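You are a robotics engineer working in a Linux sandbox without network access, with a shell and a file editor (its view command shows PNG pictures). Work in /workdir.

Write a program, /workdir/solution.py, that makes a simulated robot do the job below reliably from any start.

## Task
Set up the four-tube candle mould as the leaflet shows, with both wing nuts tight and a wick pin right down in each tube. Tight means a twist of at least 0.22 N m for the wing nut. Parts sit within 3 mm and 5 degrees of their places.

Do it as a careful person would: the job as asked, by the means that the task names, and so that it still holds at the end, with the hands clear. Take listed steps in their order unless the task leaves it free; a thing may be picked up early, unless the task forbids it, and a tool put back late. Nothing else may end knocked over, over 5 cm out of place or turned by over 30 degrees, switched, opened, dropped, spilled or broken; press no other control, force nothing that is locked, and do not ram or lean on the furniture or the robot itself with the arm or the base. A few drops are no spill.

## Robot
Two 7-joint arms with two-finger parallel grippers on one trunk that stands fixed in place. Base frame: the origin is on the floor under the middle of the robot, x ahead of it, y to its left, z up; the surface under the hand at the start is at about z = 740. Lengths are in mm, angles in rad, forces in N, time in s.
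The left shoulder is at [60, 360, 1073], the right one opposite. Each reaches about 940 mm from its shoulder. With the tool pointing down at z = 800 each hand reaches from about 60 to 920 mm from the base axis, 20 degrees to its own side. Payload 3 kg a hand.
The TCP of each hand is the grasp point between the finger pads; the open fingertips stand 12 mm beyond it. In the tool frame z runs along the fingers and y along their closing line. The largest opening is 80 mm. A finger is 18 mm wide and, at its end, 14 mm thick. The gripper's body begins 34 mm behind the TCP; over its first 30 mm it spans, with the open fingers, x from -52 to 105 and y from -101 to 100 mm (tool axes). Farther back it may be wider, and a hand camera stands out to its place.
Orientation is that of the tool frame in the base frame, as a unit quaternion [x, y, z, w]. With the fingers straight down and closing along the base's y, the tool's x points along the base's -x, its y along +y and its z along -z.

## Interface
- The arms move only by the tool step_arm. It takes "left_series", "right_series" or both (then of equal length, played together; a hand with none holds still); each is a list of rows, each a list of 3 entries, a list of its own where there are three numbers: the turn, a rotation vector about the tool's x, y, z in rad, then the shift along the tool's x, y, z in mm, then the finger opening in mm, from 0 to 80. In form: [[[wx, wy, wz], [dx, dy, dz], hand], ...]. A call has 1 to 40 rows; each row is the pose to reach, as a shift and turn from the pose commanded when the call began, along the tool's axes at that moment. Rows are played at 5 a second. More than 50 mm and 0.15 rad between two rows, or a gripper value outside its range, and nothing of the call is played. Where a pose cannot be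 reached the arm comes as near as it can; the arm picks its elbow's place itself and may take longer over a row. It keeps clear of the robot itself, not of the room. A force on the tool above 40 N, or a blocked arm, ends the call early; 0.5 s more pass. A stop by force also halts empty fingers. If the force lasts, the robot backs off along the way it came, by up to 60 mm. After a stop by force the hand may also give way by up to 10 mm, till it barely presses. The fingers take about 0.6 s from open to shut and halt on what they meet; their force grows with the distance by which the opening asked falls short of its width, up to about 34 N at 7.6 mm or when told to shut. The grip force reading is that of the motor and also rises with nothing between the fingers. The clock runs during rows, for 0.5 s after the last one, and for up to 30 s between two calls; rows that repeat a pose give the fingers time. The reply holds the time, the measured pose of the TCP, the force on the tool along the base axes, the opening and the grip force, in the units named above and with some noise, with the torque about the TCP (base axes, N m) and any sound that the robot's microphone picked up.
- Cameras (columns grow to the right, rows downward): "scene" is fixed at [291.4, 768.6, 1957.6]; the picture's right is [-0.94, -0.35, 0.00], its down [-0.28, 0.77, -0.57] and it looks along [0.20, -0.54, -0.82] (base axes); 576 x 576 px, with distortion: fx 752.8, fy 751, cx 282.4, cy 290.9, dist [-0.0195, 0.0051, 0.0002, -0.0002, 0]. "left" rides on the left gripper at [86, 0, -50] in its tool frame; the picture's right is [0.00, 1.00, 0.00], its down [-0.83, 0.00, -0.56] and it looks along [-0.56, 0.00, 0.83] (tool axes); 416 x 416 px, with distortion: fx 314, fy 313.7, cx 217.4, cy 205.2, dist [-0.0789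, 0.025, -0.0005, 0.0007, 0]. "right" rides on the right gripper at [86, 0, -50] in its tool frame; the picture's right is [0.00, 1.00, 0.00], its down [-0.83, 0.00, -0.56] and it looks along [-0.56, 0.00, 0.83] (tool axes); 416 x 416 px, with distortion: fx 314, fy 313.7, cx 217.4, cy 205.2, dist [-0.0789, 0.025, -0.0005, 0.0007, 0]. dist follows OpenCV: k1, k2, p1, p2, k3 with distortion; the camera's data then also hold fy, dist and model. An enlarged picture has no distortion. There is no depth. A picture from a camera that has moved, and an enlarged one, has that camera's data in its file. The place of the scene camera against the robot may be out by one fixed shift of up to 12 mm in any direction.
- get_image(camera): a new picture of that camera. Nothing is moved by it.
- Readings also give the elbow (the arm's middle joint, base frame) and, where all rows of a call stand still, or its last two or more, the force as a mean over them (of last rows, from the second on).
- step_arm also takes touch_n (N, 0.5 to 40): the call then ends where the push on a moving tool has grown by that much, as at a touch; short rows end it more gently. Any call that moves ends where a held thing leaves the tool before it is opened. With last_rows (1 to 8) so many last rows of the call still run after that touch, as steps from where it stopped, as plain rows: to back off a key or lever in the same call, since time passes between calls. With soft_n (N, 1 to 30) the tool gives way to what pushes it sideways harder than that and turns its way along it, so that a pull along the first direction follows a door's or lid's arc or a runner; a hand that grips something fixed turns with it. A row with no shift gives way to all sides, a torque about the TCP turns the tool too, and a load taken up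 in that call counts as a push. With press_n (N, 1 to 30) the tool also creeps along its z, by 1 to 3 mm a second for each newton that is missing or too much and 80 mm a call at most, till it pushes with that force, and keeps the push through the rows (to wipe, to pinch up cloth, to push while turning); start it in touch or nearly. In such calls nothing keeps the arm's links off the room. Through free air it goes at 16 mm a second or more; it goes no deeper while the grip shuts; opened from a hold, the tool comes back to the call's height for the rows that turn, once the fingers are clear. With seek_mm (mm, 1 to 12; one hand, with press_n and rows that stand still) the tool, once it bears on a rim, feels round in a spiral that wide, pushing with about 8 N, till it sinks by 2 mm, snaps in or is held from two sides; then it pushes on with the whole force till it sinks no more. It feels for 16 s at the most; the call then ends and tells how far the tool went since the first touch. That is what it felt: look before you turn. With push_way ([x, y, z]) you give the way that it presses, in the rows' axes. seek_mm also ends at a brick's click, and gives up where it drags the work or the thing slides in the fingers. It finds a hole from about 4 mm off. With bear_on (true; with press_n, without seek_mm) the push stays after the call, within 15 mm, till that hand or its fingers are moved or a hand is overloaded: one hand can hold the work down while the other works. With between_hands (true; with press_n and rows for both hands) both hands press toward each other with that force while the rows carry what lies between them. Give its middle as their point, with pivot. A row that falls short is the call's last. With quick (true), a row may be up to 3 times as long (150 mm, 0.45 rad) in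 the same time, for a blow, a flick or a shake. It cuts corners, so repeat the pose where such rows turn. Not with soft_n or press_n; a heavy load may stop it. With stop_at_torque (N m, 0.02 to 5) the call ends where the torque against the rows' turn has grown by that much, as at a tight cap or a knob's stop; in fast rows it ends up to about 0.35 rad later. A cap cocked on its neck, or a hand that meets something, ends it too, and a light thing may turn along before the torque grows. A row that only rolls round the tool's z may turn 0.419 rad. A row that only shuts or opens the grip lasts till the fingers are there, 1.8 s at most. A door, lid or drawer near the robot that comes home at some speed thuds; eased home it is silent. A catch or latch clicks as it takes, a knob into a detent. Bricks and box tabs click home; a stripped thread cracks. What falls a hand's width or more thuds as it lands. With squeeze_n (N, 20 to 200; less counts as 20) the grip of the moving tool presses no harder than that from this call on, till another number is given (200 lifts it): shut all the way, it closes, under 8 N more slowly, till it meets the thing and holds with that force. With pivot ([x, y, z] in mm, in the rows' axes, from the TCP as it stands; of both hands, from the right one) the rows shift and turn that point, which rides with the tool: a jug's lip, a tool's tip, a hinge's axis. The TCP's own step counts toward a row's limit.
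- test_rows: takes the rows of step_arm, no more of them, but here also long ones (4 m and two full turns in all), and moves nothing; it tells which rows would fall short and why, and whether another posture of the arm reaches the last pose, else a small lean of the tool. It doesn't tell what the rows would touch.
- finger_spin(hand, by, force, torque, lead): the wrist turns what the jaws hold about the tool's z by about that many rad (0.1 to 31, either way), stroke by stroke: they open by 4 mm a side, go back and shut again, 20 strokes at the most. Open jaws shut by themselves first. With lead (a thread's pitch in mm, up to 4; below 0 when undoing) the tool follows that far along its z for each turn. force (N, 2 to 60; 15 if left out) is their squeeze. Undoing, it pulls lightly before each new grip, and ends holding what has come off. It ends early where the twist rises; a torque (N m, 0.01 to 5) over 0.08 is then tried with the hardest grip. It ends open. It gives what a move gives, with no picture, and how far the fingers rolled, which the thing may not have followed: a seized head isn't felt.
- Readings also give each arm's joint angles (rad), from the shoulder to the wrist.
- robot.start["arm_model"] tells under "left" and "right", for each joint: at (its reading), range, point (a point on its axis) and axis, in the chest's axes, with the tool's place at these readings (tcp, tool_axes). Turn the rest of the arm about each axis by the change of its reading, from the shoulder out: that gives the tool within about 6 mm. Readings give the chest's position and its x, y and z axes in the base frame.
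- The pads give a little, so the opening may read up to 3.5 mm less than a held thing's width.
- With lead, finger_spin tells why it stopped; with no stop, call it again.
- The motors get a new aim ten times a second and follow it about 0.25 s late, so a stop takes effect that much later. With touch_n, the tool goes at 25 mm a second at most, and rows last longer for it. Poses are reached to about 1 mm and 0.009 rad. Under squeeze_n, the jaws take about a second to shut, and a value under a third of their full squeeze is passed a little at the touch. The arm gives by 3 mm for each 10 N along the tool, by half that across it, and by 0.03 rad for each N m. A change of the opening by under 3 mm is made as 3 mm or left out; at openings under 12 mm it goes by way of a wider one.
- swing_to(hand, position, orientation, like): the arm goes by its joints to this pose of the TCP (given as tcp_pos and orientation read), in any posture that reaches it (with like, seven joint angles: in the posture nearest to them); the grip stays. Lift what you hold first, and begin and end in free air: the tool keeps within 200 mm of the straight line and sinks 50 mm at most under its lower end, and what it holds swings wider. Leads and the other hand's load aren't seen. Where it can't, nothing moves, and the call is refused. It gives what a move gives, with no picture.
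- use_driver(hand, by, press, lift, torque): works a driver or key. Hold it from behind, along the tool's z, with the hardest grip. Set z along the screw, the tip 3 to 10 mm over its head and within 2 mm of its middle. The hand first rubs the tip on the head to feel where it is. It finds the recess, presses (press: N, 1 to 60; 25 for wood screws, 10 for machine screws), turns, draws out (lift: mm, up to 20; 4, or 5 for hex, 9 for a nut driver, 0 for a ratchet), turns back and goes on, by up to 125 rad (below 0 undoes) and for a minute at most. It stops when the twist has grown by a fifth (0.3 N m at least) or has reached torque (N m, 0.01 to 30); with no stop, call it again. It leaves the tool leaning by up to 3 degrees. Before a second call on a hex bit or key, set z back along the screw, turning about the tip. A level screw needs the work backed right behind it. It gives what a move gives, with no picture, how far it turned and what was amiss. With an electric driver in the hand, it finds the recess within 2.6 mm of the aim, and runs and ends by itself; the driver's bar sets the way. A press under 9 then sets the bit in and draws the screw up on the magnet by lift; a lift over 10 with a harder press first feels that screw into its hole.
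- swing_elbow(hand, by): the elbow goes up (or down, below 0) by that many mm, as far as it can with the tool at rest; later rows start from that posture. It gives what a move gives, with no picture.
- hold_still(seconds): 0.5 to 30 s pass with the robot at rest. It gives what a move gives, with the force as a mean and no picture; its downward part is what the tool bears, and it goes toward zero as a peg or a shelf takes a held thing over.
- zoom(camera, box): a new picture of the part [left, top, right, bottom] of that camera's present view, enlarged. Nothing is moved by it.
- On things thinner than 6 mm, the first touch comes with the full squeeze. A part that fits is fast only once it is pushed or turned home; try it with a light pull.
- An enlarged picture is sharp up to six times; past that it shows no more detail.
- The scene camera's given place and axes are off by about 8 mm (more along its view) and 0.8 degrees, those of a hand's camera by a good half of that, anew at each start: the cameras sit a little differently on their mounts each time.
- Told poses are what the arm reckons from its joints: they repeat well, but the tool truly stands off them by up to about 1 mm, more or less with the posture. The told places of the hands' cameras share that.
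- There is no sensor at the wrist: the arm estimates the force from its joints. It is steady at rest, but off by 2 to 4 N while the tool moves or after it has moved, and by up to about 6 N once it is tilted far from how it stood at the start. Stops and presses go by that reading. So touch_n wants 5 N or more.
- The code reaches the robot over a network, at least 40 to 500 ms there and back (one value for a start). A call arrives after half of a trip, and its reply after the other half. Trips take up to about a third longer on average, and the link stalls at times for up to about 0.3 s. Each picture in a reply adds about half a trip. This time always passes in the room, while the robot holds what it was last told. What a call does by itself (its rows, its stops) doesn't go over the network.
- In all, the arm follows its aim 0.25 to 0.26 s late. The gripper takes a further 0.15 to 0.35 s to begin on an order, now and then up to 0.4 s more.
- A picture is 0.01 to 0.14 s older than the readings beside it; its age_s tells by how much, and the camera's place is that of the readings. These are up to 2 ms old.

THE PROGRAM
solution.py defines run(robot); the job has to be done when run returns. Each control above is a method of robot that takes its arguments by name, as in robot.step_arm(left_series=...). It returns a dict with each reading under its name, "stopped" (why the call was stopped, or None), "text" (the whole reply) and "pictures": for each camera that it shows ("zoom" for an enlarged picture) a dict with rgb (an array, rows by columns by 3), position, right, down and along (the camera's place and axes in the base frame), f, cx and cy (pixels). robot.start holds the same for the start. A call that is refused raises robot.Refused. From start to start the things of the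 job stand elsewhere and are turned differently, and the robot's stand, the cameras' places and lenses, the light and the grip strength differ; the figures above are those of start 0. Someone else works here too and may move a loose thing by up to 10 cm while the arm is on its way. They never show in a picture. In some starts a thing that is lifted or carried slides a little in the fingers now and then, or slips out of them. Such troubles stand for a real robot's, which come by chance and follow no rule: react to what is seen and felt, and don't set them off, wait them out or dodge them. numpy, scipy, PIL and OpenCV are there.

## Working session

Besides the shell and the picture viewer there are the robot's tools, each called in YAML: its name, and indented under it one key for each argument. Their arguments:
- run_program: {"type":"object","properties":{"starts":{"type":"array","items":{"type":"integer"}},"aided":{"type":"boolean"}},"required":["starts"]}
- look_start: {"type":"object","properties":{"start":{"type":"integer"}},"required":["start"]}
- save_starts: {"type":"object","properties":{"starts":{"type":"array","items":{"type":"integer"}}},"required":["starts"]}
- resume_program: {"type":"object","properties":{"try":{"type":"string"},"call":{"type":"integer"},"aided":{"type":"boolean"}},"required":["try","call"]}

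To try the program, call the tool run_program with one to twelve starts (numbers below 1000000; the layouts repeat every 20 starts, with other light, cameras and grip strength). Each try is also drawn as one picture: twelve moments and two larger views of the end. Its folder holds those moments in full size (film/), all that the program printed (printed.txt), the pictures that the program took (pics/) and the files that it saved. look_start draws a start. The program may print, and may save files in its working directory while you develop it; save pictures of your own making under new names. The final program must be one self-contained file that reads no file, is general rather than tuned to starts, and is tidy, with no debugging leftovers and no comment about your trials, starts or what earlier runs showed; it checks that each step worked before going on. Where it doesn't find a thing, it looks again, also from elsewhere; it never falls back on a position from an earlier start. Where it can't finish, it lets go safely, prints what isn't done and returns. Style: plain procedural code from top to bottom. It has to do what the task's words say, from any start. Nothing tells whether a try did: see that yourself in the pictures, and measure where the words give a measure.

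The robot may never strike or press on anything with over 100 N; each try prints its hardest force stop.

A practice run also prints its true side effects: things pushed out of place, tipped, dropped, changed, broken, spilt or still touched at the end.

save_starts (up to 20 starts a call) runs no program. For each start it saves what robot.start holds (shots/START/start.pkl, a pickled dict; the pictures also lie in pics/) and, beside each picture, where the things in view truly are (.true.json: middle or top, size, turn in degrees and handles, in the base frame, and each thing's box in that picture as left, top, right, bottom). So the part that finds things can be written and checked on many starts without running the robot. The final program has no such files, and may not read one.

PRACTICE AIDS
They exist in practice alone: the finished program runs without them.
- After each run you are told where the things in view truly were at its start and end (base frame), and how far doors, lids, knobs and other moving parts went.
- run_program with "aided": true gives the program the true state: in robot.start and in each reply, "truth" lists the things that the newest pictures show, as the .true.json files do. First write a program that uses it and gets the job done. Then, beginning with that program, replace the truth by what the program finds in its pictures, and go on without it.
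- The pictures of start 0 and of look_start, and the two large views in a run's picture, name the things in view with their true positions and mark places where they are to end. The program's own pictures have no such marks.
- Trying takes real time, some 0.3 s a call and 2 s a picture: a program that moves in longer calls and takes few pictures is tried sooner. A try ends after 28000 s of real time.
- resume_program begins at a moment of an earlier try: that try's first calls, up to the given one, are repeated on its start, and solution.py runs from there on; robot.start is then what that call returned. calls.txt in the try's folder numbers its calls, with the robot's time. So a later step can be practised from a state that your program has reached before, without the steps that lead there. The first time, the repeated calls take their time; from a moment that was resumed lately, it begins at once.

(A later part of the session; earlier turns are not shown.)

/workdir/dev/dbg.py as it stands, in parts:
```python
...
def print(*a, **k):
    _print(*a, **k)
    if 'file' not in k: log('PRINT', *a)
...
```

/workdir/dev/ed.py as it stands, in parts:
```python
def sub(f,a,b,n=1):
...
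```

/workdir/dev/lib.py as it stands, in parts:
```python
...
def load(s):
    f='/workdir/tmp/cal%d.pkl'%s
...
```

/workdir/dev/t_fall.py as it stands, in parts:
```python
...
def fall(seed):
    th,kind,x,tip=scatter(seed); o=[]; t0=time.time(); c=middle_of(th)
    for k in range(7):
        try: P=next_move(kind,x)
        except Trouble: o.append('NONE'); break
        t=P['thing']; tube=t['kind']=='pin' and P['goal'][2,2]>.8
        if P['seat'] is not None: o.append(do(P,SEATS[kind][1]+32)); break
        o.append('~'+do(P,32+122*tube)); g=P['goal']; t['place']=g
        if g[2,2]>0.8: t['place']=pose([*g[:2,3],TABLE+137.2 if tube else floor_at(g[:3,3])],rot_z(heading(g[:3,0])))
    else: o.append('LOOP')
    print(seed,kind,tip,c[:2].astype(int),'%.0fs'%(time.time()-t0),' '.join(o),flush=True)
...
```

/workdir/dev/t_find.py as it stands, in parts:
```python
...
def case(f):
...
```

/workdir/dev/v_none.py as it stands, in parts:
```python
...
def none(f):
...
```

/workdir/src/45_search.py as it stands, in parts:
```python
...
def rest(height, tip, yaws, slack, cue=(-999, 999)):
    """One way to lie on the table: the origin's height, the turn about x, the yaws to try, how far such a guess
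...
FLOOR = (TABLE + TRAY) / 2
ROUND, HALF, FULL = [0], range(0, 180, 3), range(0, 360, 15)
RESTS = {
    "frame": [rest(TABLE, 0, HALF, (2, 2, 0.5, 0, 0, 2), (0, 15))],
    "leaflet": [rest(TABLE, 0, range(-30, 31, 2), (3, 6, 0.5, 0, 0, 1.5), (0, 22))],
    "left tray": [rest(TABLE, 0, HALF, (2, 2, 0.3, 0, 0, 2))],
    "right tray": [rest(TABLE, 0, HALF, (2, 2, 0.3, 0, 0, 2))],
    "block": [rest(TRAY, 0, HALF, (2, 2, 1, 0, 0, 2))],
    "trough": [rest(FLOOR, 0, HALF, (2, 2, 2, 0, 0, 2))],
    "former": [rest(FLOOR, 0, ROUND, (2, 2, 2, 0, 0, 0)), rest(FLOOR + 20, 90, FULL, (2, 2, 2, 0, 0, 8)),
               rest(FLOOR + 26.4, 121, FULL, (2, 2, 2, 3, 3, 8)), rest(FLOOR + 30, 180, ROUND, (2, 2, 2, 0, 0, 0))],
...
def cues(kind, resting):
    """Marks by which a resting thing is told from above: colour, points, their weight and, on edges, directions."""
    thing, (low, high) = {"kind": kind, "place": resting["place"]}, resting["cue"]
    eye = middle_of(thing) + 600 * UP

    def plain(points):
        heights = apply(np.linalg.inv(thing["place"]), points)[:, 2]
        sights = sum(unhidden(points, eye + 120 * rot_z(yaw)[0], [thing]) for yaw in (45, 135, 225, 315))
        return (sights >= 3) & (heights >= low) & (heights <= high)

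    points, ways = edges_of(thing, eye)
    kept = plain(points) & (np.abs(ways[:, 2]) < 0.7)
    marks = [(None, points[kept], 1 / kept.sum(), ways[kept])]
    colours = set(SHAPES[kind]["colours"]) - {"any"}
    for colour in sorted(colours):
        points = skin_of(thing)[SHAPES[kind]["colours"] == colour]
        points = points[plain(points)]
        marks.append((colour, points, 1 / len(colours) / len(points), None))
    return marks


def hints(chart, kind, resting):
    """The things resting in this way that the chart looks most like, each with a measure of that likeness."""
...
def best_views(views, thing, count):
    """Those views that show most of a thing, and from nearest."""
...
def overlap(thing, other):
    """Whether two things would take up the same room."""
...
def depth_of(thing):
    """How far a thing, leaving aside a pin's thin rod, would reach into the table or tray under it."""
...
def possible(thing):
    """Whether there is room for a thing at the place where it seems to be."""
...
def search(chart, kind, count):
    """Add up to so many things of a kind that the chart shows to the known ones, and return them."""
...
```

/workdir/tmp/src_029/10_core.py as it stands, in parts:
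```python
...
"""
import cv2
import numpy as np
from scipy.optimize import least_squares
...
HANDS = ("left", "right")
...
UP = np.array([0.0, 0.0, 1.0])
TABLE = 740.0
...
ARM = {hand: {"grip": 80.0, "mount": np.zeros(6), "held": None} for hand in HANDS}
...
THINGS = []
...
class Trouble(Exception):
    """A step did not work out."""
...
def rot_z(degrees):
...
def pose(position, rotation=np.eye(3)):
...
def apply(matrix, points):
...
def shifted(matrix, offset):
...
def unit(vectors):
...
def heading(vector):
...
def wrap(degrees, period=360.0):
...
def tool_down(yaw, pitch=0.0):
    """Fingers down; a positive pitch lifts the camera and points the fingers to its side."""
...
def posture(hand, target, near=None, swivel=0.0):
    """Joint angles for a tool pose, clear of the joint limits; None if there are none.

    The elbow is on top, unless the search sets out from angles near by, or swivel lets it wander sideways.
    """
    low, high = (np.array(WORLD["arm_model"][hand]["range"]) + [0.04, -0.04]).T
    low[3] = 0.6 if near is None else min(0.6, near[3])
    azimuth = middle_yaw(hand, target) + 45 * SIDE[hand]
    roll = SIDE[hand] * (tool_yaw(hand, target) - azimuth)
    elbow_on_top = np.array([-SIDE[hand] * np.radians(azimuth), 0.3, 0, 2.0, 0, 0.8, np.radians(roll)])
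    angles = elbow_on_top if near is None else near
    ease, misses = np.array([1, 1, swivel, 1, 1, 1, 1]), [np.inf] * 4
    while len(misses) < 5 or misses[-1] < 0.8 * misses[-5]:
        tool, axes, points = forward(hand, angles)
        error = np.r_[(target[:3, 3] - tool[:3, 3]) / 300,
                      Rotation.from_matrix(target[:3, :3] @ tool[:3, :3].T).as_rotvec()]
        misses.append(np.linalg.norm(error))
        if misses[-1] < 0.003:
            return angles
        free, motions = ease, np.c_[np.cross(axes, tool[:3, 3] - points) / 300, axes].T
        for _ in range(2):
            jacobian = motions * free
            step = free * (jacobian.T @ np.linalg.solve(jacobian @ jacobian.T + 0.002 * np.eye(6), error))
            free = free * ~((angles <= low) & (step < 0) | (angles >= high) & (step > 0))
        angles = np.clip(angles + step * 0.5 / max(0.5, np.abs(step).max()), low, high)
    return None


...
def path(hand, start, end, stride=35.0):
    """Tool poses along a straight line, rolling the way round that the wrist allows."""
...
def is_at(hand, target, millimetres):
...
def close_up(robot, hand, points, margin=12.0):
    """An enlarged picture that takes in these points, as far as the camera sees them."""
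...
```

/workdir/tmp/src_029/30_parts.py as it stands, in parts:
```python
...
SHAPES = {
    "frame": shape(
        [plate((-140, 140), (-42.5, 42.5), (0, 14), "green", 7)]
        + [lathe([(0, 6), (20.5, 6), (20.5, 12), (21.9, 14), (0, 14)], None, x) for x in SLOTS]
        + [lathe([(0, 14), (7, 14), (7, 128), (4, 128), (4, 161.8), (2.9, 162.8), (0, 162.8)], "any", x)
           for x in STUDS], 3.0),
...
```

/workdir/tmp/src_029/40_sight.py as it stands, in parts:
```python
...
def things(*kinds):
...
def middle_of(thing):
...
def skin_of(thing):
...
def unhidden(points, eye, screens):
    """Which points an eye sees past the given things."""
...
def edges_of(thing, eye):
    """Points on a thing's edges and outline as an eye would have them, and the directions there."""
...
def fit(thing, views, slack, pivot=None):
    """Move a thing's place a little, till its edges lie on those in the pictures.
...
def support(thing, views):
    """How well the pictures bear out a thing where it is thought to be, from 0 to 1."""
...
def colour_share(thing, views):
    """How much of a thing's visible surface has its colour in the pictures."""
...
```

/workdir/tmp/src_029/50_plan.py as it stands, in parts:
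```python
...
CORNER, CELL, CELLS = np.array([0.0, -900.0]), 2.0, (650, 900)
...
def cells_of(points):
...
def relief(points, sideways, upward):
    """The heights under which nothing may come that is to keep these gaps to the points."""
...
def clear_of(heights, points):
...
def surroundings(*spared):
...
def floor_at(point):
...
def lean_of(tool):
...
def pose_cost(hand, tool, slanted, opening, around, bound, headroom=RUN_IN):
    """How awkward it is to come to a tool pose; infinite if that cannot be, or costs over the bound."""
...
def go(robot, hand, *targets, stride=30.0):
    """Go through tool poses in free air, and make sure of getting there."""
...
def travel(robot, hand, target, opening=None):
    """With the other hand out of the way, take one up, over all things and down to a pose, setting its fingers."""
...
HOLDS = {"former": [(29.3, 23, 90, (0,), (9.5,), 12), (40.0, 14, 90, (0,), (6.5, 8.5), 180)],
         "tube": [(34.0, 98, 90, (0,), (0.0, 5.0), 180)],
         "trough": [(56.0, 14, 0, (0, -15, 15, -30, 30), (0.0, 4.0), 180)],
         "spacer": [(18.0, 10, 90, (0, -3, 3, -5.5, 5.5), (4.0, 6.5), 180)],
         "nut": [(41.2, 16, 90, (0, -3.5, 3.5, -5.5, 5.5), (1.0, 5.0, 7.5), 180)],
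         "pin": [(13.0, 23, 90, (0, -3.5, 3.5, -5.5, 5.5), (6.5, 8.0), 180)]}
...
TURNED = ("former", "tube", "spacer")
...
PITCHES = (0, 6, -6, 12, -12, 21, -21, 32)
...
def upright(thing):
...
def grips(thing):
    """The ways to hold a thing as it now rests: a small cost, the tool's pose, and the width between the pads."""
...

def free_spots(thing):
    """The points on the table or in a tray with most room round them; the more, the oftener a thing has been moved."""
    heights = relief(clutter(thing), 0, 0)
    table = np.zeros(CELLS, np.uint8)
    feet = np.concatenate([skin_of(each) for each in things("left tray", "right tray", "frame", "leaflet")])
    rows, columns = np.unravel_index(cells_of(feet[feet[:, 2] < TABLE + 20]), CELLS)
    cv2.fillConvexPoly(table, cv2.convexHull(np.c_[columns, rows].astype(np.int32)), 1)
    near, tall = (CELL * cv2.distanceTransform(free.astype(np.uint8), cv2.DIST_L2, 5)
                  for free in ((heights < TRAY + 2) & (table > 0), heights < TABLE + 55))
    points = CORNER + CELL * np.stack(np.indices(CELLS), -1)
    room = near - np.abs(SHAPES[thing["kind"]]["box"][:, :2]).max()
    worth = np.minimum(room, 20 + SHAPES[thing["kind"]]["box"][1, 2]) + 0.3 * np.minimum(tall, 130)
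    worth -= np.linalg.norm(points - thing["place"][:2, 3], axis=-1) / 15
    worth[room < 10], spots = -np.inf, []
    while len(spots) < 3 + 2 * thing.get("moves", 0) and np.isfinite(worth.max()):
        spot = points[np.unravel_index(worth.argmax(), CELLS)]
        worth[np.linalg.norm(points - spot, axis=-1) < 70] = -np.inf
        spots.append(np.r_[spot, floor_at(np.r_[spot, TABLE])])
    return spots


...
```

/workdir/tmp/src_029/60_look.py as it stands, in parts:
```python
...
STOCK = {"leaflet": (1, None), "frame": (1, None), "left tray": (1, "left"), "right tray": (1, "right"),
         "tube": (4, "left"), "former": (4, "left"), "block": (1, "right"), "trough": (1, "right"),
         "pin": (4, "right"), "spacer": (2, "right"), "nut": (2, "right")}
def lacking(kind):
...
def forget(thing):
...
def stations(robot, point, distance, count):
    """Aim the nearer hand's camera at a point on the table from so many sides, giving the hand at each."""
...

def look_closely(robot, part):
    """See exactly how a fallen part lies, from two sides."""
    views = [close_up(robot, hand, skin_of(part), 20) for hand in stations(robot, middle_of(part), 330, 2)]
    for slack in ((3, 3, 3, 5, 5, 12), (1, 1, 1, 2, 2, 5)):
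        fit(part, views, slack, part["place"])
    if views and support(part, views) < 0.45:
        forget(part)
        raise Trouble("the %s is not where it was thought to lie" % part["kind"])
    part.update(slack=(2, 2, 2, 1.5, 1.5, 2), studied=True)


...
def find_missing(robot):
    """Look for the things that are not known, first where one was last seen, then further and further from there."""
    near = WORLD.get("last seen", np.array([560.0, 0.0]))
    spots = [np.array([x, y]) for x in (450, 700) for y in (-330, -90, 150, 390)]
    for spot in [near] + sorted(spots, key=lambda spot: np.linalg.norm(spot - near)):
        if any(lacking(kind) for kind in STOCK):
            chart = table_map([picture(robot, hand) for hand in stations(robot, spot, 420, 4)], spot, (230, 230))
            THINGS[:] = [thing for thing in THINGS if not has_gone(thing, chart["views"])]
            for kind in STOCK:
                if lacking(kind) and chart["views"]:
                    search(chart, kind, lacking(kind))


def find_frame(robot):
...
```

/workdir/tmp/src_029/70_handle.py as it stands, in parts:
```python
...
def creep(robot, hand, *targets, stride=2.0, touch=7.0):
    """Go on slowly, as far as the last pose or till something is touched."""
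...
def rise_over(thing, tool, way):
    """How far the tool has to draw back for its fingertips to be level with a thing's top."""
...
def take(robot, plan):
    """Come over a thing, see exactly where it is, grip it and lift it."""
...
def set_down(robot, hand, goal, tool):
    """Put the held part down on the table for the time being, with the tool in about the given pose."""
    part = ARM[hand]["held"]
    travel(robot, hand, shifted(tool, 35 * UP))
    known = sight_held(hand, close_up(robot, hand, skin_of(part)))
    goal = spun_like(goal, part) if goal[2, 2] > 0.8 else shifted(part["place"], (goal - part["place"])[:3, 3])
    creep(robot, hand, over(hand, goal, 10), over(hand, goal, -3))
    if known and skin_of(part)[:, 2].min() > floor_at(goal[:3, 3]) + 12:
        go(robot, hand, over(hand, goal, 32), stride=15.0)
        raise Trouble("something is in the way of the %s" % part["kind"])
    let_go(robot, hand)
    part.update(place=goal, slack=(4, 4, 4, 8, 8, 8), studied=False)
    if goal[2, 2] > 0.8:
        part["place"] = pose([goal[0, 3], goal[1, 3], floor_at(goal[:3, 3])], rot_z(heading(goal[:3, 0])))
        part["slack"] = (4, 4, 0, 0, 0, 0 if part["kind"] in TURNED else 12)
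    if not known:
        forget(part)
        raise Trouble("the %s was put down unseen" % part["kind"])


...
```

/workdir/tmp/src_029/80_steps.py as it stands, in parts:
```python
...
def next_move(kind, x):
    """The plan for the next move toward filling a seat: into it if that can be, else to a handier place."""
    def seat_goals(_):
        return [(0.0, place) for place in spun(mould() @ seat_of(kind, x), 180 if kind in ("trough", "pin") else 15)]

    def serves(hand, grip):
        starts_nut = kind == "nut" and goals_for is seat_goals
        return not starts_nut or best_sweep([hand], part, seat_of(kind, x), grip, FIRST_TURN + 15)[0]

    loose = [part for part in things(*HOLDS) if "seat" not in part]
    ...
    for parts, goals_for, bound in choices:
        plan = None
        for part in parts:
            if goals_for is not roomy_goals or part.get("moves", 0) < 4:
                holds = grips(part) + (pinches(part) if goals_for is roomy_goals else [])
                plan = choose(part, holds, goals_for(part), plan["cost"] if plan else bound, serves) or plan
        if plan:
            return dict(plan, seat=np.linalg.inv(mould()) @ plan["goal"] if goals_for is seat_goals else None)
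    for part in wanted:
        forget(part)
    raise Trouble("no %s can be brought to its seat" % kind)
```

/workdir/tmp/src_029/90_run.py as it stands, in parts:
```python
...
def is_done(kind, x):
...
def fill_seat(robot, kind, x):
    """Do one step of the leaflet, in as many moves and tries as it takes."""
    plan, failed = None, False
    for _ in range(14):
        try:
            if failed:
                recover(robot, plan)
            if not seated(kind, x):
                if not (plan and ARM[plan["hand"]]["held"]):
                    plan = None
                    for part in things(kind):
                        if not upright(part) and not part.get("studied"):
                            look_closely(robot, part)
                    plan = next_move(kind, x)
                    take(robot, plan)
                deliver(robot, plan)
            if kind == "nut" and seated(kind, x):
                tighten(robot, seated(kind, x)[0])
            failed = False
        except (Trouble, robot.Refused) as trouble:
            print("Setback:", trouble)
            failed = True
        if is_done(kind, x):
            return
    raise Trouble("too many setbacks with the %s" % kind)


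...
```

```bash
cd /workdir && export OMP_NUM_THREADS=1 OPENBLAS_NUM_THREADS=1 && cat > tmp/q.py <<'EOF'
import sys; sys.path.insert(0,'dev')
from t_find import *
for f in ('029_76_0316_tube','029_63_0255_tube','029_76_0372_tube'):
  D,chart=case('tmp/find/%s.pkl'%f); kind='tube'; print(f,D['spot'],len(things('tube')))
  for resting in RESTS[kind][1:]:
    for hint,t in list(hints(chart,kind,resting))[:25]:
        m=middle_of(t); ok=possible(t)
        if not ok and np.linalg.norm(m[:2]-[720,50])>30: continue
        v=best_views(D['views'],t,5); fit(t,v,resting['slack'])
        print('%.2f'%hint,ok,m,middle_of(t),'%.0f %.2f %.2f %.1f'%(heading(t['place'][:3,2]),support(t,v),colour_share(t,v),depth_of(t)),[o['kind'] for o in THINGS if overlap(t,o)])
M=cues('tube',RESTS['tube'][1]); print(len(M[0][1]),np.unique(np.round(M[0][1][:,2]/4),return_counts=True))
EOF
python3 tmp/q.py
```

```text
029_76_0316_tube [588.43  84.59] 3
0.35 True [426.22 244.03 759.  ] [427.48 238.92 756.06] 16 0.20 0.92 8.3 []
0.29 True [423.35 269.72 759.  ] [423.22 271.55 756.91] -2 0.22 0.91 7.8 []
0.27 True [587.12 268.85 759.  ] [589.21 264.34 748.57] 3 0.14 0.71 14.0 []
0.26 True [721.87  40.79 759.  ] [725.66  40.7  759.56] -77 0.62 0.96 0.7 []
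0.24 True [461.85 256.39 759.  ] [461.59 265.5  761.42] 83 0.18 0.94 1.0 []
0.24 True [433.31 251.66 759.  ] [428.84 264.55 762.14] -89 0.19 0.96 0.6 []
0.23 True [440.17 255.29 759.  ] [435.26 264.37 762.44] 91 0.17 0.96 -0.2 []
0.22 True [446.43 255.59 759.  ] [460.18 264.38 763.  ] -94 0.21 0.96 -0.4 []
0.20 True [702.23  79.16 759.  ] [694.95  83.55 752.79] -8 0.11 0.40 15.4 []
0.19 True [577.31 255.66 759.  ] [571.7  265.01 761.73] -87 0.25 0.83 0.4 []
0.19 True [573.3  255.51 759.  ] [571.8  265.02 761.83] 93 0.24 0.84 0.6 []
029_63_0255_tube [718.7   62.18] 3
0.35 False [714.71  67.18 759.  ] [714.72  66.95 757.94] -89 0.74 0.99 -0.5 ['tube']
0.33 False [713.57  67.11 759.  ] [714.56  66.92 758.16] 91 0.73 0.99 -0.6 ['tube']
0.23 True [683.63  81.31 759.  ] [676.81  84.94 757.32] 1 0.15 0.36 1.1 []
0.22 True [683.63 105.07 759.  ] [676.36 101.18 756.11] 1 0.20 0.33 3.1 []
0.21 False [733.67  45.19 759.  ] [741.17  42.63 757.16] 62 0.32 0.86 5.9 []
0.21 True [689.7  -97.81 759.  ] [ 685.81 -101.15  749.99] 1 0.15 0.38 13.9 []
0.20 True [597.63 215.07 759.  ] [596.63 218.94 750.98] 3 0.13 0.63 17.3 []
029_76_0372_tube [445.35 -85.97] 3
0.27 True [ 296.48 -228.19  759.  ] [ 295.78 -227.09  756.02] -18 0.12 0.89 4.1 []
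0.23 True [ 309.67 -219.35  759.  ] [ 309.44 -209.78  761.33] 3 0.16 0.81 -2.5 []
34 (array([186., 193., 194.]), array([ 8, 10, 16]))
```

```bash
cd /workdir && export OMP_NUM_THREADS=1 OPENBLAS_NUM_THREADS=1 && cat > tmp/e.py <<'EOF'
import sys; sys.path.insert(0,'dev')
from ed import sub
f='src/45_search.py'
sub(f,'''    eye = middle_of(thing) + 600 * UP

    def plain(points):
        heights = apply(np.linalg.inv(thing["place"]), points)[:, 2]
        sights = sum(unhidden(points, eye + 120 * rot_z(yaw)[0], [thing]) for yaw in (45, 135, 225, 315))
        return (sights >= 3) & (heights >= low) & (heights <= high)

    points, ways = edges_of(thing, eye)
    kept = plain(points) & (np.abs(ways[:, 2]) < 0.7)
''','''    eyes = [middle_of(thing) + 600 * UP + 120 * rot_z(yaw)[0] for yaw in (45, 135, 225, 315)]

    def plain(points_by_eye):
        heights = apply(np.linalg.inv(thing["place"]), points_by_eye[0])[:, 2]
        sights = sum(unhidden(points, eye, [thing]) for points, eye in zip(points_by_eye, eyes))
        return (sights >= 3) & (heights >= low) & (heights <= high)

    points, ways = edges_of(thing, np.mean(eyes, 0))
    kept = plain([edges_of(thing, eye)[0] for eye in eyes]) & (np.abs(ways[:, 2]) < 0.7)
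''')
sub(f,'points = points[plain(points)]','points = points[plain([points] * len(eyes))]')
sub(f,'''    "trough": [rest(FLOOR, 0, HALF, (2, 2, 2, 0, 0, 2))],
''','''    "trough": [rest(FLOOR, 0, HALF, (2, 2, 2, 0, 0, 2)), rest(FLOOR + 8, 0, HALF, (3, 3, 5, 9, 9, 2)),
               rest(FLOOR + 28, 90, range(0, 360, 3), (3, 3, 3, 3, 3, 2))],
''')
EOF
python3 tmp/e.py && dev/build.sh && python3 tmp/q.py | head -8; cat dev/t_search.py; sed -i 's/cnt<14/(cnt<14 or m[2]=="trough" and cnt<20)/' dev/mk_find.py; python3 dev/mk_find.py 029; python3 dev/t_find.py trough
```

```text
1876 solution.py
029_76_0316_tube [588.43  84.59] 3
0.43 True [721.04  40.27 759.  ] [725.61  40.69 759.59] -77 0.62 0.96 0.7 []
0.29 True [729.3   39.51 759.  ] [725.97  40.3  759.19] 102 0.61 0.98 1.3 []
0.28 False [743.85  52.39 759.  ] [754.73  47.67 757.13] 79 0.39 0.98 3.8 []
0.18 True [463.35 225.72 759.  ] [463.06 233.79 756.92] 1 0.23 0.93 4.4 []
0.18 True [427.35 227.72 759.  ] [424.53 233.79 756.29] -0 0.25 0.91 7.2 []
0.14 True [627.3  261.51 759.  ] [628.   265.14 756.98] 89 0.33 0.67 5.4 ['left tray']
0.14 True [533.43 224.6  759.  ] [535.51 226.23 756.54] 0 0.25 0.78 5.0 ['left tray']
import sys; sys.path.insert(0,'dev')
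from lib import *
from multiprocessing import Pool
cv2.setNumThreads(1)
N=dict(frame=1,leaflet=1,block=1,trough=1,former=4,tube=4,spacer=2,nut=2,pin=4); N['left tray']=N['right tray']=1
def one(s):
    D=load(s); V=D['views']; t=time.time(); o=[]
    THINGS.clear(); search(table_map(V[2:4]+V[10:],(760,0),(150,330)),'leaflet',1)
    ch={'l':table_map(V[0::2],(560,330),(300,240)),'r':table_map(V[1::2],(600,-290),(340,260)),'m':table_map(V[2:4]+V[10:],(560,30),(200,260))}
    for kind,c in (('frame','m'),('left tray','l'),('right tray','r'),('tube','l'),('former','l'),('block','r'),('trough','r'),('pin','r'),('spacer','r'),('nut','r')):
        F=search(ch[c],kind,N[kind])
        if len(F)<N[kind]: o.append('few '+kind)
        for u in D['truth']:
            if NAMES.get(u['name'])==kind:
                d=min([np.linalg.norm(middle_of(f)-u['centre']) for f in F]+[999])
                if d>4: o.append('%s %.1f'%(kind,d))
    pickle.dump(THINGS,open('tmp/things%d.pkl'%s,'wb')); print(s,'%.0fs'%(time.time()-t),o,flush=True)
with Pool(2) as p: p.map(one,eval(sys.argv[1]),1)
029_69_0550_trough 13s was [([563, -213, 756], 0)] now [ 563 -213  756] ^0 y0 e0.80 c0.38
029_76_2564_trough 24s was [] now 
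029_76_2576_trough 41s was [] now [ 488 -187  772] ^89 y-91 e0.60 c0.58
029_76_2588_trough 36s was [] now [ 488 -186  773] ^88 y-91 e0.59 c0.65
029_76_2603_trough 28s was [] now [732 -25 772] ^82 y12 e0.43 c0.58
029_76_2618_trough 25s was [] now 
029_76_2637_trough 33s was [] now [ 518 -187  773] ^90 y-90 e0.45 c0.55
```

```bash
cd /workdir && export OMP_NUM_THREADS=1 OPENBLAS_NUM_THREADS=1 && cat > tmp/e.py <<'EOF'
import sys; sys.path.insert(0,'dev')
from ed import sub
f='src/60_look.py'
sub(f,'''def look_closely(robot, part):
    """See exactly how a fallen part lies, from two sides."""
    views = [close_up(robot, hand, skin_of(part), 20) for hand in stations(robot, middle_of(part), 330, 2)]
    for slack in ((3, 3, 3, 5, 5, 12), (1, 1, 1, 2, 2, 5)):
        fit(part, views, slack, part["place"])
    if views and support(part, views) < 0.45:
        forget(part)
        raise Trouble("the %s is not where it was thought to lie" % part["kind"])
    part.update(slack=(2, 2, 2, 1.5, 1.5, 2), studied=True)
''','''def count_as_standing(part):
    place = part["place"]
    part["place"] = pose([place[0, 3], place[1, 3], floor_at(place[:3, 3])], rot_z(heading(place[:3, 0])))
    part["slack"] = (4, 4, 0, 0, 0, 0 if part["kind"] in TURNED else 12)


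def study(part, views):
    """Fit a part to close pictures; if a small one fits badly, try the other ways in which it may rest there."""
    middle, guesses, best = middle_of(part), [part["place"]], (-1, part["place"])
    if part["kind"] in ("former", "spacer", "nut"):
        guesses += [pose([0, 0, 0], rot_z(yaw)) @ resting["place"]
                    for resting in RESTS[part["kind"]] for yaw in resting["yaws"][::2]]
    for guess in guesses:
        if best[0] < 0.75:
            part["place"] = shifted(guess, (middle - middle_of(dict(part, place=guess))) * [1, 1, 0])
            if guess is not guesses[0]:
                fit(part, views, (3, 3, 2, 0, 0, 14))
            for slack in ((3, 3, 3, 5, 5, 12), (1, 1, 1, 2, 2, 5)):
                if support(part, views) > best[0] - 0.2:
                    fit(part, views, slack, part["place"])
            best = max(best, (support(part, views) * possible(part), part["place"]), key=lambda entry: entry[0])
    part["place"] = best[1]
    return best[0]


def look_closely(robot, part):
    """See exactly how a part rests, from two sides. Tell whether it is there, and forget it if it is not."""
    views = [close_up(robot, hand, skin_of(part), 20) for hand in stations(robot, middle_of(part), 330, 2)]
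    if views and study(part, views) < 0.5:
        forget(part)
        return False
    part.update(slack=(2, 2, 2, 1.5, 1.5, 2), studied=True)
    if part["place"][2, 2] > 0.998 and depth_of(part) > -4:
        count_as_standing(part)
    return True
''')
sub(f,'''            for kind in STOCK:
                if lacking(kind) and chart["views"]:
                    search(chart, kind, lacking(kind))
''','''            for kind in STOCK:
                for thing in search(chart, kind, lacking(kind)) if lacking(kind) and chart["views"] else []:
                    if kind in HOLDS and not (kind == "pin" and upright(thing)):
                        look_closely(robot, thing)
''')
sub('src/70_handle.py','''        part["place"] = pose([goal[0, 3], goal[1, 3], floor_at(goal[:3, 3])], rot_z(heading(goal[:3, 0])))
        part["slack"] = (4, 4, 0, 0, 0, 0 if part["kind"] in TURNED else 12)
''','''        count_as_standing(part)
''')
sub('src/90_run.py','''                        if not upright(part) and not part.get("studied"):
                            look_closely(robot, part)
''','''                        if not (upright(part) or part.get("studied") or look_closely(robot, part)):
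                            raise Trouble("the %s is not where it was thought to lie" % kind)
''')
EOF
python3 tmp/e.py && dev/build.sh && cat > dev/t_study.py <<'EOF'
import sys,re; sys.path.insert(0,'dev')
from lib import *
from multiprocessing import Pool
cv2.setNumThreads(1)
def one(f):
    F=pickle.load(open(f,'rb'))
    if tuple(F['slack'])!=(3,3,3,5,5,12): return
    THINGS[:]=F['THINGS']; t=F['me']; t['place']=F['before']; t0=time.time()
    d=lambda:'%s ^%d y%d'%(np.round(middle_of(t)).astype(int),np.degrees(np.arccos(t['place'][2,2]*.99999)),heading(t['place'][:3,2]))
    a=d(); s=study(t,F['views']); return '%s %s %.0fs %s -> %s %.2f (%.2f) depth %.1f'%(f[5:],t['kind'],time.time()-t0,a,d(),s,support(t,F['views']),depth_of(t))
import os
fs=[f for f in sorted(glob.glob('runs/%s*/fits/*.pkl'%sys.argv[1])) if os.path.getsize(f)>1.5*os.path.getsize(sorted(glob.glob(os.path.dirname(f)+'/*.pkl'))[0])]
with Pool(2) as p:
    for r in p.imap(one,fs):
        if r: print(r,flush=True)
EOF
timeout 560 python3 dev/t_study.py "02[4-9]"
```

```text
1902 solution.py
024_start29/fits/136.pkl pin 1s [ 740 -294  752] ^94 y4 -> [ 742 -294  753] ^94 y2 0.76 (0.76) depth -0.5
024_start29/fits/141.pkl pin 1s [ 510 -233  751] ^89 y31 -> [ 512 -234  747] ^85 y32 0.82 (0.82) depth -0.2
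024_start32/fits/025.pkl tube 1s [833 285 758] ^89 y-89 -> [837 285 747] ^87 y-87 0.00 (0.68) depth 12.6
024_start32/fits/071.pkl nut 1s [ 567 -222  752] ^91 y123 -> [ 570 -220  752] ^89 y124 0.83 (0.83) depth 0.5
024_start32/fits/137.pkl pin 1s [ 841 -261  744] ^87 y-58 -> [ 842 -261  745] ^87 y-57 0.82 (0.82) depth -0.9
024_start32/fits/158.pkl pin 1s [ 629 -178  750] ^89 y149 -> [ 629 -179  749] ^87 y150 0.79 (0.79) depth -0.2
024_start39/fits/068.pkl nut 1s [ 417 -285  752] ^87 y-75 -> [ 420 -285  753] ^89 y-74 0.84 (0.84) depth -0.9
024_start39/fits/103.pkl nut 1s [ 464 -218  752] ^90 y59 -> [ 464 -218  753] ^89 y60 0.87 (0.87) depth -0.7
024_start39/fits/138.pkl pin 1s [ 693 -303  750] ^89 y85 -> [ 693 -304  748] ^85 y85 0.74 (0.74) depth 0.3
024_start39/fits/143.pkl pin 1s [ 574 -222  754] ^88 y148 -> [ 573 -224  750] ^87 y150 0.77 (0.77) depth -1.5
024_start61/fits/066.pkl nut 1s [ 420 -244  752] ^87 y152 -> [ 421 -244  752] ^89 y151 0.83 (0.83) depth 0.2
024_start61/fits/101.pkl nut 1s [ 468 -170  753] ^88 y-179 -> [ 469 -172  752] ^89 y179 0.80 (0.80) depth 0.3
024_start61/fits/136.pkl pin 1s [ 697 -311  767] ^106 y-100 -> [ 695 -307  770] ^108 y-108 0.32 (0.32) depth -0.5
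024_start61/fits/138.pkl pin 1s [ 774 -380  744] ^87 y-119 -> [ 775 -380  746] ^87 y-119 0.73 (0.73) depth -2.0
024_start75/fits/068.pkl nut 1s [ 403 -318  752] ^88 y113 -> [ 401 -319  753] ^89 y112 0.85 (0.85) depth -1.0
024_start75/fits/070.pkl nut 1s [ 332 -342  752] ^87 y170 -> [ 332 -344  753] ^89 y171 0.83 (0.83) depth -0.7
024_start75/fits/142.pkl pin 1s [ 600 -380  752] ^91 y98 -> [ 600 -383  752] ^89 y99 0.77 (0.77) depth -2.1
024_start75/fits/145.pkl pin 1s [ 606 -409  754] ^92 y112 -> [ 606 -410  755] ^91 y113 0.76 (0.76) depth -2.4
025_start40/fits/134.pkl pin 1s [ 780 -233  744] ^87 y-52 -> [ 781 -233  744] ^87 y-51 0.80 (0.80) depth 0.5
025_start42/fits/132.pkl pin 1s [ 611 -406  757] ^98 y61 -> [ 610 -407  758] ^97 y61 0.76 (0.76) depth -3.1
025_start42/fits/138.pkl pin 1s [ 486 -277  750] ^86 y-1 -> [ 491 -277  750] ^87 y-2 0.81 (0.81) depth -2.0
025_start47/fits/133.pkl pin 1s [ 703 -251  754] ^92 y-14 -> [ 704 -250  753] ^93 y-14 0.78 (0.78) depth -2.1
025_start48/fits/135.pkl pin 1s [ 678 -315  744] ^87 y-46 -> [ 679 -315  745] ^87 y-46 0.79 (0.79) depth -0.0
025_start52/fits/068.pkl nut 1s [ 568 -221  752] ^92 y124 -> [ 570 -219  752] ^89 y124 0.83 (0.83) depth -0.2
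025_start52/fits/134.pkl pin 1s [ 840 -260  744] ^87 y-58 -> [ 842 -259  745] ^87 y-57 0.80 (0.80) depth -0.3
025_start52/fits/161.pkl pin 1s [754 -32 744] ^87 y-177 -> [755 -33 746] ^88 y-177 0.75 (0.75) depth -0.6
025_start81/fits/066.pkl nut 1s [ 419 -244  752] ^87 y152 -> [ 420 -244  751] ^88 y152 0.83 (0.83) depth 1.1
025_start81/fits/104.pkl nut 1s [ 538 -172  752] ^90 y149 -> [ 538 -173  752] ^89 y148 0.84 (0.84) depth 0.3
025_start81/fits/139.pkl pin 1s [ 695 -310  767] ^106 y-100 -> [ 696 -309  766] ^104 y-100 0.74 (0.74) depth -1.5
025_start95/fits/070.pkl nut 1s [ 402 -318  752] ^90 y112 -> [ 401 -319  751] ^90 y112 0.83 (0.83) depth 0.9
025_start95/fits/072.pkl nut 1s [ 331 -341  752] ^87 y170 -> [ 332 -343  752] ^89 y171 0.81 (0.81) depth -0.2
025_start95/fits/140.pkl pin 1s [ 599 -380  753] ^92 y97 -> [ 600 -382  752] ^90 y98 0.75 (0.75) depth -0.6
025_start95/fits/146.pkl pin 1s [ 396 -265  755] ^95 y-171 -> [ 399 -264  749] ^87 y-171 0.78 (0.78) depth 1.1
025_start95/fits/152.pkl pin 1s [ 399 -264  751] ^90 y-171 -> [ 396 -266  749] ^88 y-172 0.78 (0.78) depth 2.9
028_start115/fits/070.pkl nut 1s [ 403 -318  752] ^90 y112 -> [ 401 -319  752] ^90 y112 0.85 (0.85) depth 0.4
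028_start115/fits/072.pkl nut 1s [ 331 -342  753] ^85 y171 -> [ 332 -344  752] ^89 y171 0.80 (0.80) depth 0.4
028_start115/fits/109.pkl nut 1s [ 354 -136  748] ^90 y89 -> [ 354 -136  747] ^89 y90 0.85 (0.85) depth 0.6
028_start115/fits/113.pkl nut 1s [ 352 -139  748] ^90 y28 -> [ 353 -139  747] ^88 y29 0.81 (0.81) depth 1.0
028_start115/fits/150.pkl pin 1s [ 600 -380  753] ^92 y98 -> [ 600 -381  752] ^90 y98 0.75 (0.75) depth -1.3
028_start115/fits/156.pkl pin 1s [ 396 -276  751] ^90 y31 -> [ 397 -277  748] ^86 y32 0.78 (0.78) depth 0.2
028_start43/fits/002.pkl former 1s [710  73 755] ^179 y-90 -> [711  73 754] ^179 y-90 0.87 (0.87) depth 1.6
028_start43/fits/024.pkl former 1s [654  78 755] ^177 y-54 -> [653  78 752] ^179 y-61 0.87 (0.87) depth 2.7
028_start43/fits/028.pkl former 1s [654  78 755] ^178 y-16 -> [653  79 753] ^179 y-48 0.87 (0.87) depth 2.3
028_start43/fits/032.pkl former 1s [654  78 755] ^178 y5 -> [652  79 754] ^179 y-57 0.86 (0.86) depth 1.4
028_start43/fits/036.pkl former 1s [654  78 755] ^178 y-30 -> [653  79 753] ^179 y-57 0.87 (0.87) depth 1.8
028_start43/fits/038.pkl former 1s [652  80 755] ^179 y-90 -> [653  79 753] ^179 y-53 0.87 (0.87) depth 1.9
028_start43/fits/042.pkl former 1s [654  78 755] ^178 y-6 -> [653  79 755] ^179 y-49 0.86 (0.86) depth 0.5
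028_start43/fits/046.pkl former 1s [654  78 755] ^178 y-18 -> [653  78 754] ^179 y-55 0.87 (0.87) depth 1.3
028_start43/fits/050.pkl former 1s [654  78 755] ^178 y-12 -> [652  79 754] ^179 y-52 0.86 (0.86) depth 1.1
028_start43/fits/054.pkl former 1s [654  78 755] ^178 y-10 -> [653  78 753] ^179 y-64 0.87 (0.87) depth 2.1
028_start43/fits/056.pkl former 1s [652  79 755] ^179 y-90 -> [653  78 754] ^178 y-45 0.86 (0.86) depth 1.5
028_start43/fits/060.pkl former 1s [654  78 755] ^178 y-2 -> [653  79 754] ^179 y-37 0.87 (0.87) depth 0.7
028_start43/fits/064.pkl former 1s [654  78 755] ^178 y-22 -> [653  80 754] ^179 y-61 0.86 (0.86) depth 1.3
028_start43/fits/068.pkl former 1s [654  78 755] ^177 y-50 -> [653  79 755] ^179 y-48 0.87 (0.87) depth 0.6
028_start50/fits/130.pkl pin 1s [ 611 -378  756] ^94 y105 -> [ 612 -379  754] ^91 y106 0.76 (0.76) depth -1.3
028_start50/fits/133.pkl pin 1s [ 598 -412  755] ^93 y97 -> [ 598 -413  753] ^90 y98 0.73 (0.73) depth -1.3
028_start50/fits/139.pkl pin 1s [ 476 -271  751] ^89 y0 -> [ 475 -274  750] ^88 y0 0.81 (0.81) depth -1.2
028_start53/fits/130.pkl pin 1s [ 833 -234  746] ^88 y102 -> [ 835 -235  744] ^86 y102 0.73 (0.73) depth -0.1
028_start57/fits/130.pkl pin 1s [ 716 -379  745] ^88 y112 -> [ 718 -378  742] ^85 y113 0.72 (0.72) depth 0.3
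028_start57/fits/136.pkl pin 1s [ 519 -276  750] ^83 y23 -> [ 520 -278  748] ^86 y22 0.78 (0.78) depth -0.6
028_start72/fits/068.pkl nut 1s [ 569 -220  752] ^92 y124 -> [ 567 -221  753] ^89 y124 0.84 (0.84) depth -1.1
028_start72/fits/102.pkl nut 1s [ 668 -256  752] ^89 y130 -> [ 668 -256  753] ^89 y132 0.82 (0.82) depth -0.6
028_start72/fits/136.pkl pin 1s [ 842 -260  744] ^87 y-58 -> [ 843 -259  745] ^87 y-57 0.81 (0.81) depth -0.8
028_start72/fits/154.pkl pin 1s [668 -25 747] ^91 y-179 -> [668 -24 744] ^87 y179 0.73 (0.73) depth 0.6
029_start63/fits/043.pkl tube 1s [714  67 758] ^90 y-88 -> [714  67 758] ^90 y-88 0.85 (0.85) depth -0.7
029_start63/fits/051.pkl tube 1s [715  67 758] ^89 y-89 -> [714  67 757] ^89 y-88 0.81 (0.81) depth -0.2
029_start63/fits/053.pkl tube 1s [715  67 758] ^89 y-89 -> [714  67 758] ^89 y-88 0.82 (0.82) depth -0.7
029_start63/fits/077.pkl nut 1s [ 432 -345  752] ^87 y-156 -> [ 432 -345  753] ^89 y-156 0.84 (0.84) depth -0.7
029_start63/fits/081.pkl nut 1s [ 414 -266  752] ^89 y89 -> [ 411 -265  751] ^89 y90 0.88 (0.88) depth 0.8
029_start63/fits/149.pkl pin 1s [ 704 -370  750] ^93 y45 -> [ 704 -370  752] ^93 y44 0.73 (0.73) depth -1.5
029_start63/fits/155.pkl pin 1s [ 520 -274  747] ^85 y149 -> [ 518 -272  750] ^88 y149 0.77 (0.77) depth 0.5
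029_start65/fits/062.pkl spacer 3s [ 713 -211  749] ^89 y-76 -> [ 713 -211  748] ^90 y16 0.75 (0.75) depth 0.8
029_start65/fits/071.pkl spacer 5s [693 -36 749] ^89 y12 -> [695 -38 739] ^80 y11 0.00 (0.86) depth 11.0
029_start65/fits/073.pkl spacer 6s [ 738 -247  749] ^89 y12 -> [ 740 -249  740] ^81 y12 0.00 (0.75) depth 10.3
029_start65/fits/075.pkl spacer 7s [693 -34 749] ^89 y12 -> [694 -30 738] ^81 y11 0.00 (0.81) depth 11.9
029_start65/fits/077.pkl nut 1s [ 370 -299  752] ^89 y114 -> [ 368 -300  753] ^89 y113 0.81 (0.81) depth -0.6
029_start65/fits/087.pkl nut 1s [ 513 -149  749] ^86 y-75 -> [ 513 -150  752] ^74 y-72 0.78 (0.78) depth -1.3
029_start69/fits/051.pkl tube 1s [691 118 758] ^90 y-88 -> [690 118 756] ^89 y-88 0.84 (0.84) depth 1.0
029_start69/fits/061.pkl tube 1s [574 350 761] ^90 y0 -> [570 353 760] ^89 y0 0.88 (0.88) depth 1.0
029_start69/fits/155.pkl pin 1s [ 741 -296  753] ^94 y3 -> [ 742 -296  753] ^94 y3 0.73 (0.73) depth -1.1
029_start69/fits/161.pkl pin 1s [ 579 -231  748] ^85 y29 -> [ 580 -231  749] ^87 y29 0.78 (0.78) depth -0.5
029_start74/fits/073.pkl spacer 6s [684  60 749] ^89 y-10 -> [687  60 739] ^81 y-10 0.00 (0.88) depth 11.3
029_start74/fits/075.pkl spacer 7s [685  60 749] ^89 y-10 -> [686  56 738] ^81 y-10 0.00 (0.86) depth 11.7
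029_start74/fits/077.pkl spacer 6s [687  70 749] ^89 y-10 -> [689  71 739] ^81 y-10 0.00 (0.82) depth 10.9
029_start74/fits/113.pkl pin 1s [ 652 -304  743] ^86 y-80 -> [ 652 -304  745] ^87 y-79 0.80 (0.80) depth -0.1
029_start79/fits/004.pkl former 2s [453 394 759] ^179 y-90 -> [453 405 759] ^0 y-178 0.85 (0.85) depth -0.0
029_start79/fits/032.pkl former 17s [488 448 762] ^117 y92 -> [488 448 763] ^119 y91 0.68 (0.68) depth -0.2
029_start79/fits/036.pkl former 19s [576 147 759] ^92 y-30 -> [573 146 759] ^89 y-29 0.73 (0.73) depth 0.6
029_start79/fits/098.pkl nut 1s [ 416 -286  752] ^87 y-75 -> [ 417 -286  752] ^89 y-74 0.83 (0.83) depth 0.2
029_start79/fits/136.pkl nut 1s [ 532 -218  752] ^88 y59 -> [ 533 -218  751] ^89 y59 0.86 (0.86) depth 1.1
029_start79/fits/173.pkl pin 1s [ 692 -304  750] ^89 y85 -> [ 692 -304  748] ^86 y85 0.74 (0.74) depth 0.2
029_start79/fits/179.pkl pin 1s [ 571 -223  754] ^93 y150 -> [ 571 -225  748] ^88 y149 0.78 (0.78) depth 2.4
```

```bash
cd /workdir && export OMP_NUM_THREADS=1 OPENBLAS_NUM_THREADS=1 && cat > src/85_push.py <<'EOF'


# ---------------------------------------------------------------- pushing a part out of a tight spot

def can_grip(part, around):
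    holds = grips(part)
    return any(np.isfinite(pose_cost(hand, tool, True, round(width) + 14, around, 12))
               for _, tool, width in holds[::len(holds) // 60 * 2 + 1] for hand in HANDS)


def ways_clear(part, around):
    """The directions and distances by which a part can slide over the floor to where there is room to grip it."""
    (low, high), place = SHAPES[part["kind"]]["box"], part["place"]
    core = apply(place, (SHAPES[part["kind"]]["skin"] - low) * (1 - 7 / (high - low)) + low + 3.5)
    heights, table = relief(around["points"], 2, 0), table_area()
    for angle in heading(place[:3, 0 if abs(place[2, 2]) > 0.9 else 2]) + np.arange(0, 360, 30):
        way, roomy = rot_z(angle)[:, 0], 0
        for length in range(10, 300, 10):
            points = core + length * way
            if not (clear_of(heights, points) and table.take(cells_of(points)).any() or length == 10):
                break
            roomy = (roomy + 1) * can_grip(dict(part, place=shifted(place, length * way)), around)
            if roomy == 3:
                yield way, length
                break


def plan_push(part):
    """The hand, and the poses between which its shut fingers best push a part clear; None if they cannot."""
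    around, all_round, best, bound = surroundings(part), surroundings(), None, 60.0
    points = skin_of(part)
    middle, floor = points.mean(0), floor_at(points.mean(0))
    levels = {floor + 1.5, max(points[:, 2].max() - 14, floor + 1.5), max(points[:, 2].max() - 8, floor + 1.5)}
    for way, length in ways_clear(part, around):
        rear = ((points - middle) @ way)[np.abs((points - middle) @ np.cross(UP, way)) < 14].min()
        for hand, yaw, pitch, gap, level in product(HANDS, range(0, 360, 30), PITCHES, (14, 20, 33), levels):
            tips = pose(middle + (rear - gap) * way, tool_down(heading(way) + yaw, pitch))
            start = shifted(tips, (level + 9 * abs(tips[2, 0]) - middle[2]) * UP) @ pose([0, 0, -12])
            tools = [shifted(start, shift * way) for shift in np.linspace(0, length + gap - 12, 5)]
            cost = length / 20 + abs(wrap(yaw, 90)) / 6 + (level - floor) / 6 + 12 * max(-start[:3, 2] @ way, 0)
            for tool, near in zip(tools, [all_round] + [around] * 4):
                cost += pose_cost(hand, tool, False, 0, near, 3 * (bound - cost)) / 3
            if cost < bound:
                best, bound = (hand, tools[0], tools[-1]), cost
    return best


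def push_clear(robot, part):
    """Push a part to where it can be gripped, and tell whether there was a way to try."""
    plan = plan_push(part)
    if plan:
        hand, start, end = plan
        rise = rise_over(part, start, UP) + 25
        travel(robot, hand, shifted(start, rise * UP), 0)
        creep(robot, hand, start, stride=4.0, touch=8.0)
        if is_at(hand, start, 3):
            creep(robot, hand, end, stride=3.0)
        back = shifted(ARM[hand]["pose"], 3 * unit((start - end)[:3, 3]))
        go(robot, hand, back, shifted(back, rise * UP), stride=10.0)
    return bool(plan)


def make_room(robot, kind):
    """Push one of the loose parts of a kind clear, if that can be, and have them all looked for anew."""
    parts = [part for part in things(kind) if "seat" not in part]
    pushed = any(push_clear(robot, part) for part in parts)
    for part in parts:
        forget(part)
    raise Trouble(("a %s had to be pushed clear" if pushed else "no %s can be brought to its seat") % kind)
EOF
cat > tmp/e.py <<'EOF'
import sys; sys.path.insert(0,'dev')
from ed import sub
sub('src/10_core.py','import cv2\n','from itertools import product\n\nimport cv2\n')
sub('src/50_plan.py','''def free_spots(thing):''','''def table_area():
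    """The cells that are sure to be on the table, being between things that stand on it."""
    feet = np.concatenate([skin_of(each) for each in things("left tray", "right tray", "frame", "leaflet")])
    rows, columns = np.unravel_index(cells_of(feet[feet[:, 2] < TABLE + 20]), CELLS)
    return cv2.fillConvexPoly(np.zeros(CELLS, np.uint8), cv2.convexHull(np.c_[columns, rows].astype(np.int32)), 1) > 0


def free_spots(thing):''')
sub('src/50_plan.py','''    table = np.zeros(CELLS, np.uint8)
    feet = np.concatenate([skin_of(each) for each in things("left tray", "right tray", "frame", "leaflet")])
    rows, columns = np.unravel_index(cells_of(feet[feet[:, 2] < TABLE + 20]), CELLS)
    cv2.fillConvexPoly(table, cv2.convexHull(np.c_[columns, rows].astype(np.int32)), 1)
''','')
sub('src/50_plan.py','& (table > 0),','& table_area(),')
sub('src/80_steps.py','''    for part in wanted:
        forget(part)
    raise Trouble("no %s can be brought to its seat" % kind)
''','''    return None
''')
sub('src/80_steps.py','else to a handier place."""','else to a handier place; or None."""')
sub('src/90_run.py','''                    plan = next_move(kind, x)
''','''                    plan = next_move(kind, x)
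                    if not plan:
                        make_room(robot, kind)
''')
sub('src/90_run.py','''    plan, failed = None, False
    for _ in range(14):
''','''    plan, failed, patience = None, False, 20
    while patience > 0:
''')
sub('src/90_run.py','''        if is_done(kind, x):
            return
''','''        if is_done(kind, x):
            return
        patience -= 1 if plan else 5
''')
sub('dev/t_fall.py','''        try: P=next_move(kind,x)
        except Trouble: o.append('NONE'); break
''','''        P=next_move(kind,x)
        if not P:
            t1=time.time(); W=list(ways_clear(th,surroundings(th))); Q=plan_push(th)
            if not Q: o.append('NONE(%d ways)'%len(W)); break
            d=(Q[2]-Q[1])[:3,3]; o.append('PUSH%s%s/%d(%.0fs)'%(Q[0][0],d[:2].astype(int),lean_of(Q[1]),time.time()-t1)); th['place']=shifted(th['place'],d-6*unit(d)); th['moves']=0; continue
''')
sub('dev/t_plan.py','''            try: P=next_move(kind,x)
            except Trouble:
''','''            P=next_move(kind,x)
            if not P:
''')
EOF
python3 tmp/e.py && dev/build.sh && cat > tmp/q.py <<'EOF'
import sys; sys.path.insert(0,'dev')
from v_none import *
kind,x=none('runs/029_start63/none_0240.pkl'); th=[t for t in things(kind) if 'seat' not in t][0]
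t0=time.time(); print(list(ways_clear(th,surroundings(th))),time.time()-t0); Q=plan_push(th); print(Q,time.time()-t0)
EOF
python3 tmp/q.py; timeout 520 python3 dev/t_fall.py "[4,5,17,51,55,87,60]"
```

```text
1977 solution.py
[(array([-0.02,  1.  ,  0.  ]), 160)] 7.713511943817139
('left', array([[ -0.99,  -0.02,   0.1 , 714.75],
       [ -0.02,   1.  ,   0.  , -20.9 ],
       [ -0.1 ,   0.  ,  -0.99, 773.61],
       [  0.  ,   0.  ,   0.  ,   1.  ]]), array([[ -0.99,  -0.02,   0.1 , 711.49],
       [ -0.02,   1.  ,   0.  , 160.07],
       [ -0.1 ,   0.  ,  -0.99, 773.61],
       [  0.  ,   0.  ,   0.  ,   1.  ]])) 16.185107946395874
4 pin 88 [ 476 -429] 25s NONE(0 ways)
17 pin 88 [ 455 -492] 24s NONE(0 ways)
5 pin 88 [425  17] 61s NONE(3 ways)
51 pin 88 [673  12] 27s NONE(0 ways)
55 pin 88 [581  31] 62s NONE(0 ways)
87 nut 0 [ 443 -276] 79s NONE(6 ways)
60 trough 0 [ 543 -238] 110s ~nuR8.7/5s ~spR5.8/11s ~nuR4.2/0 PUSHr[40 30]/6(4s) trR1.6/0
```

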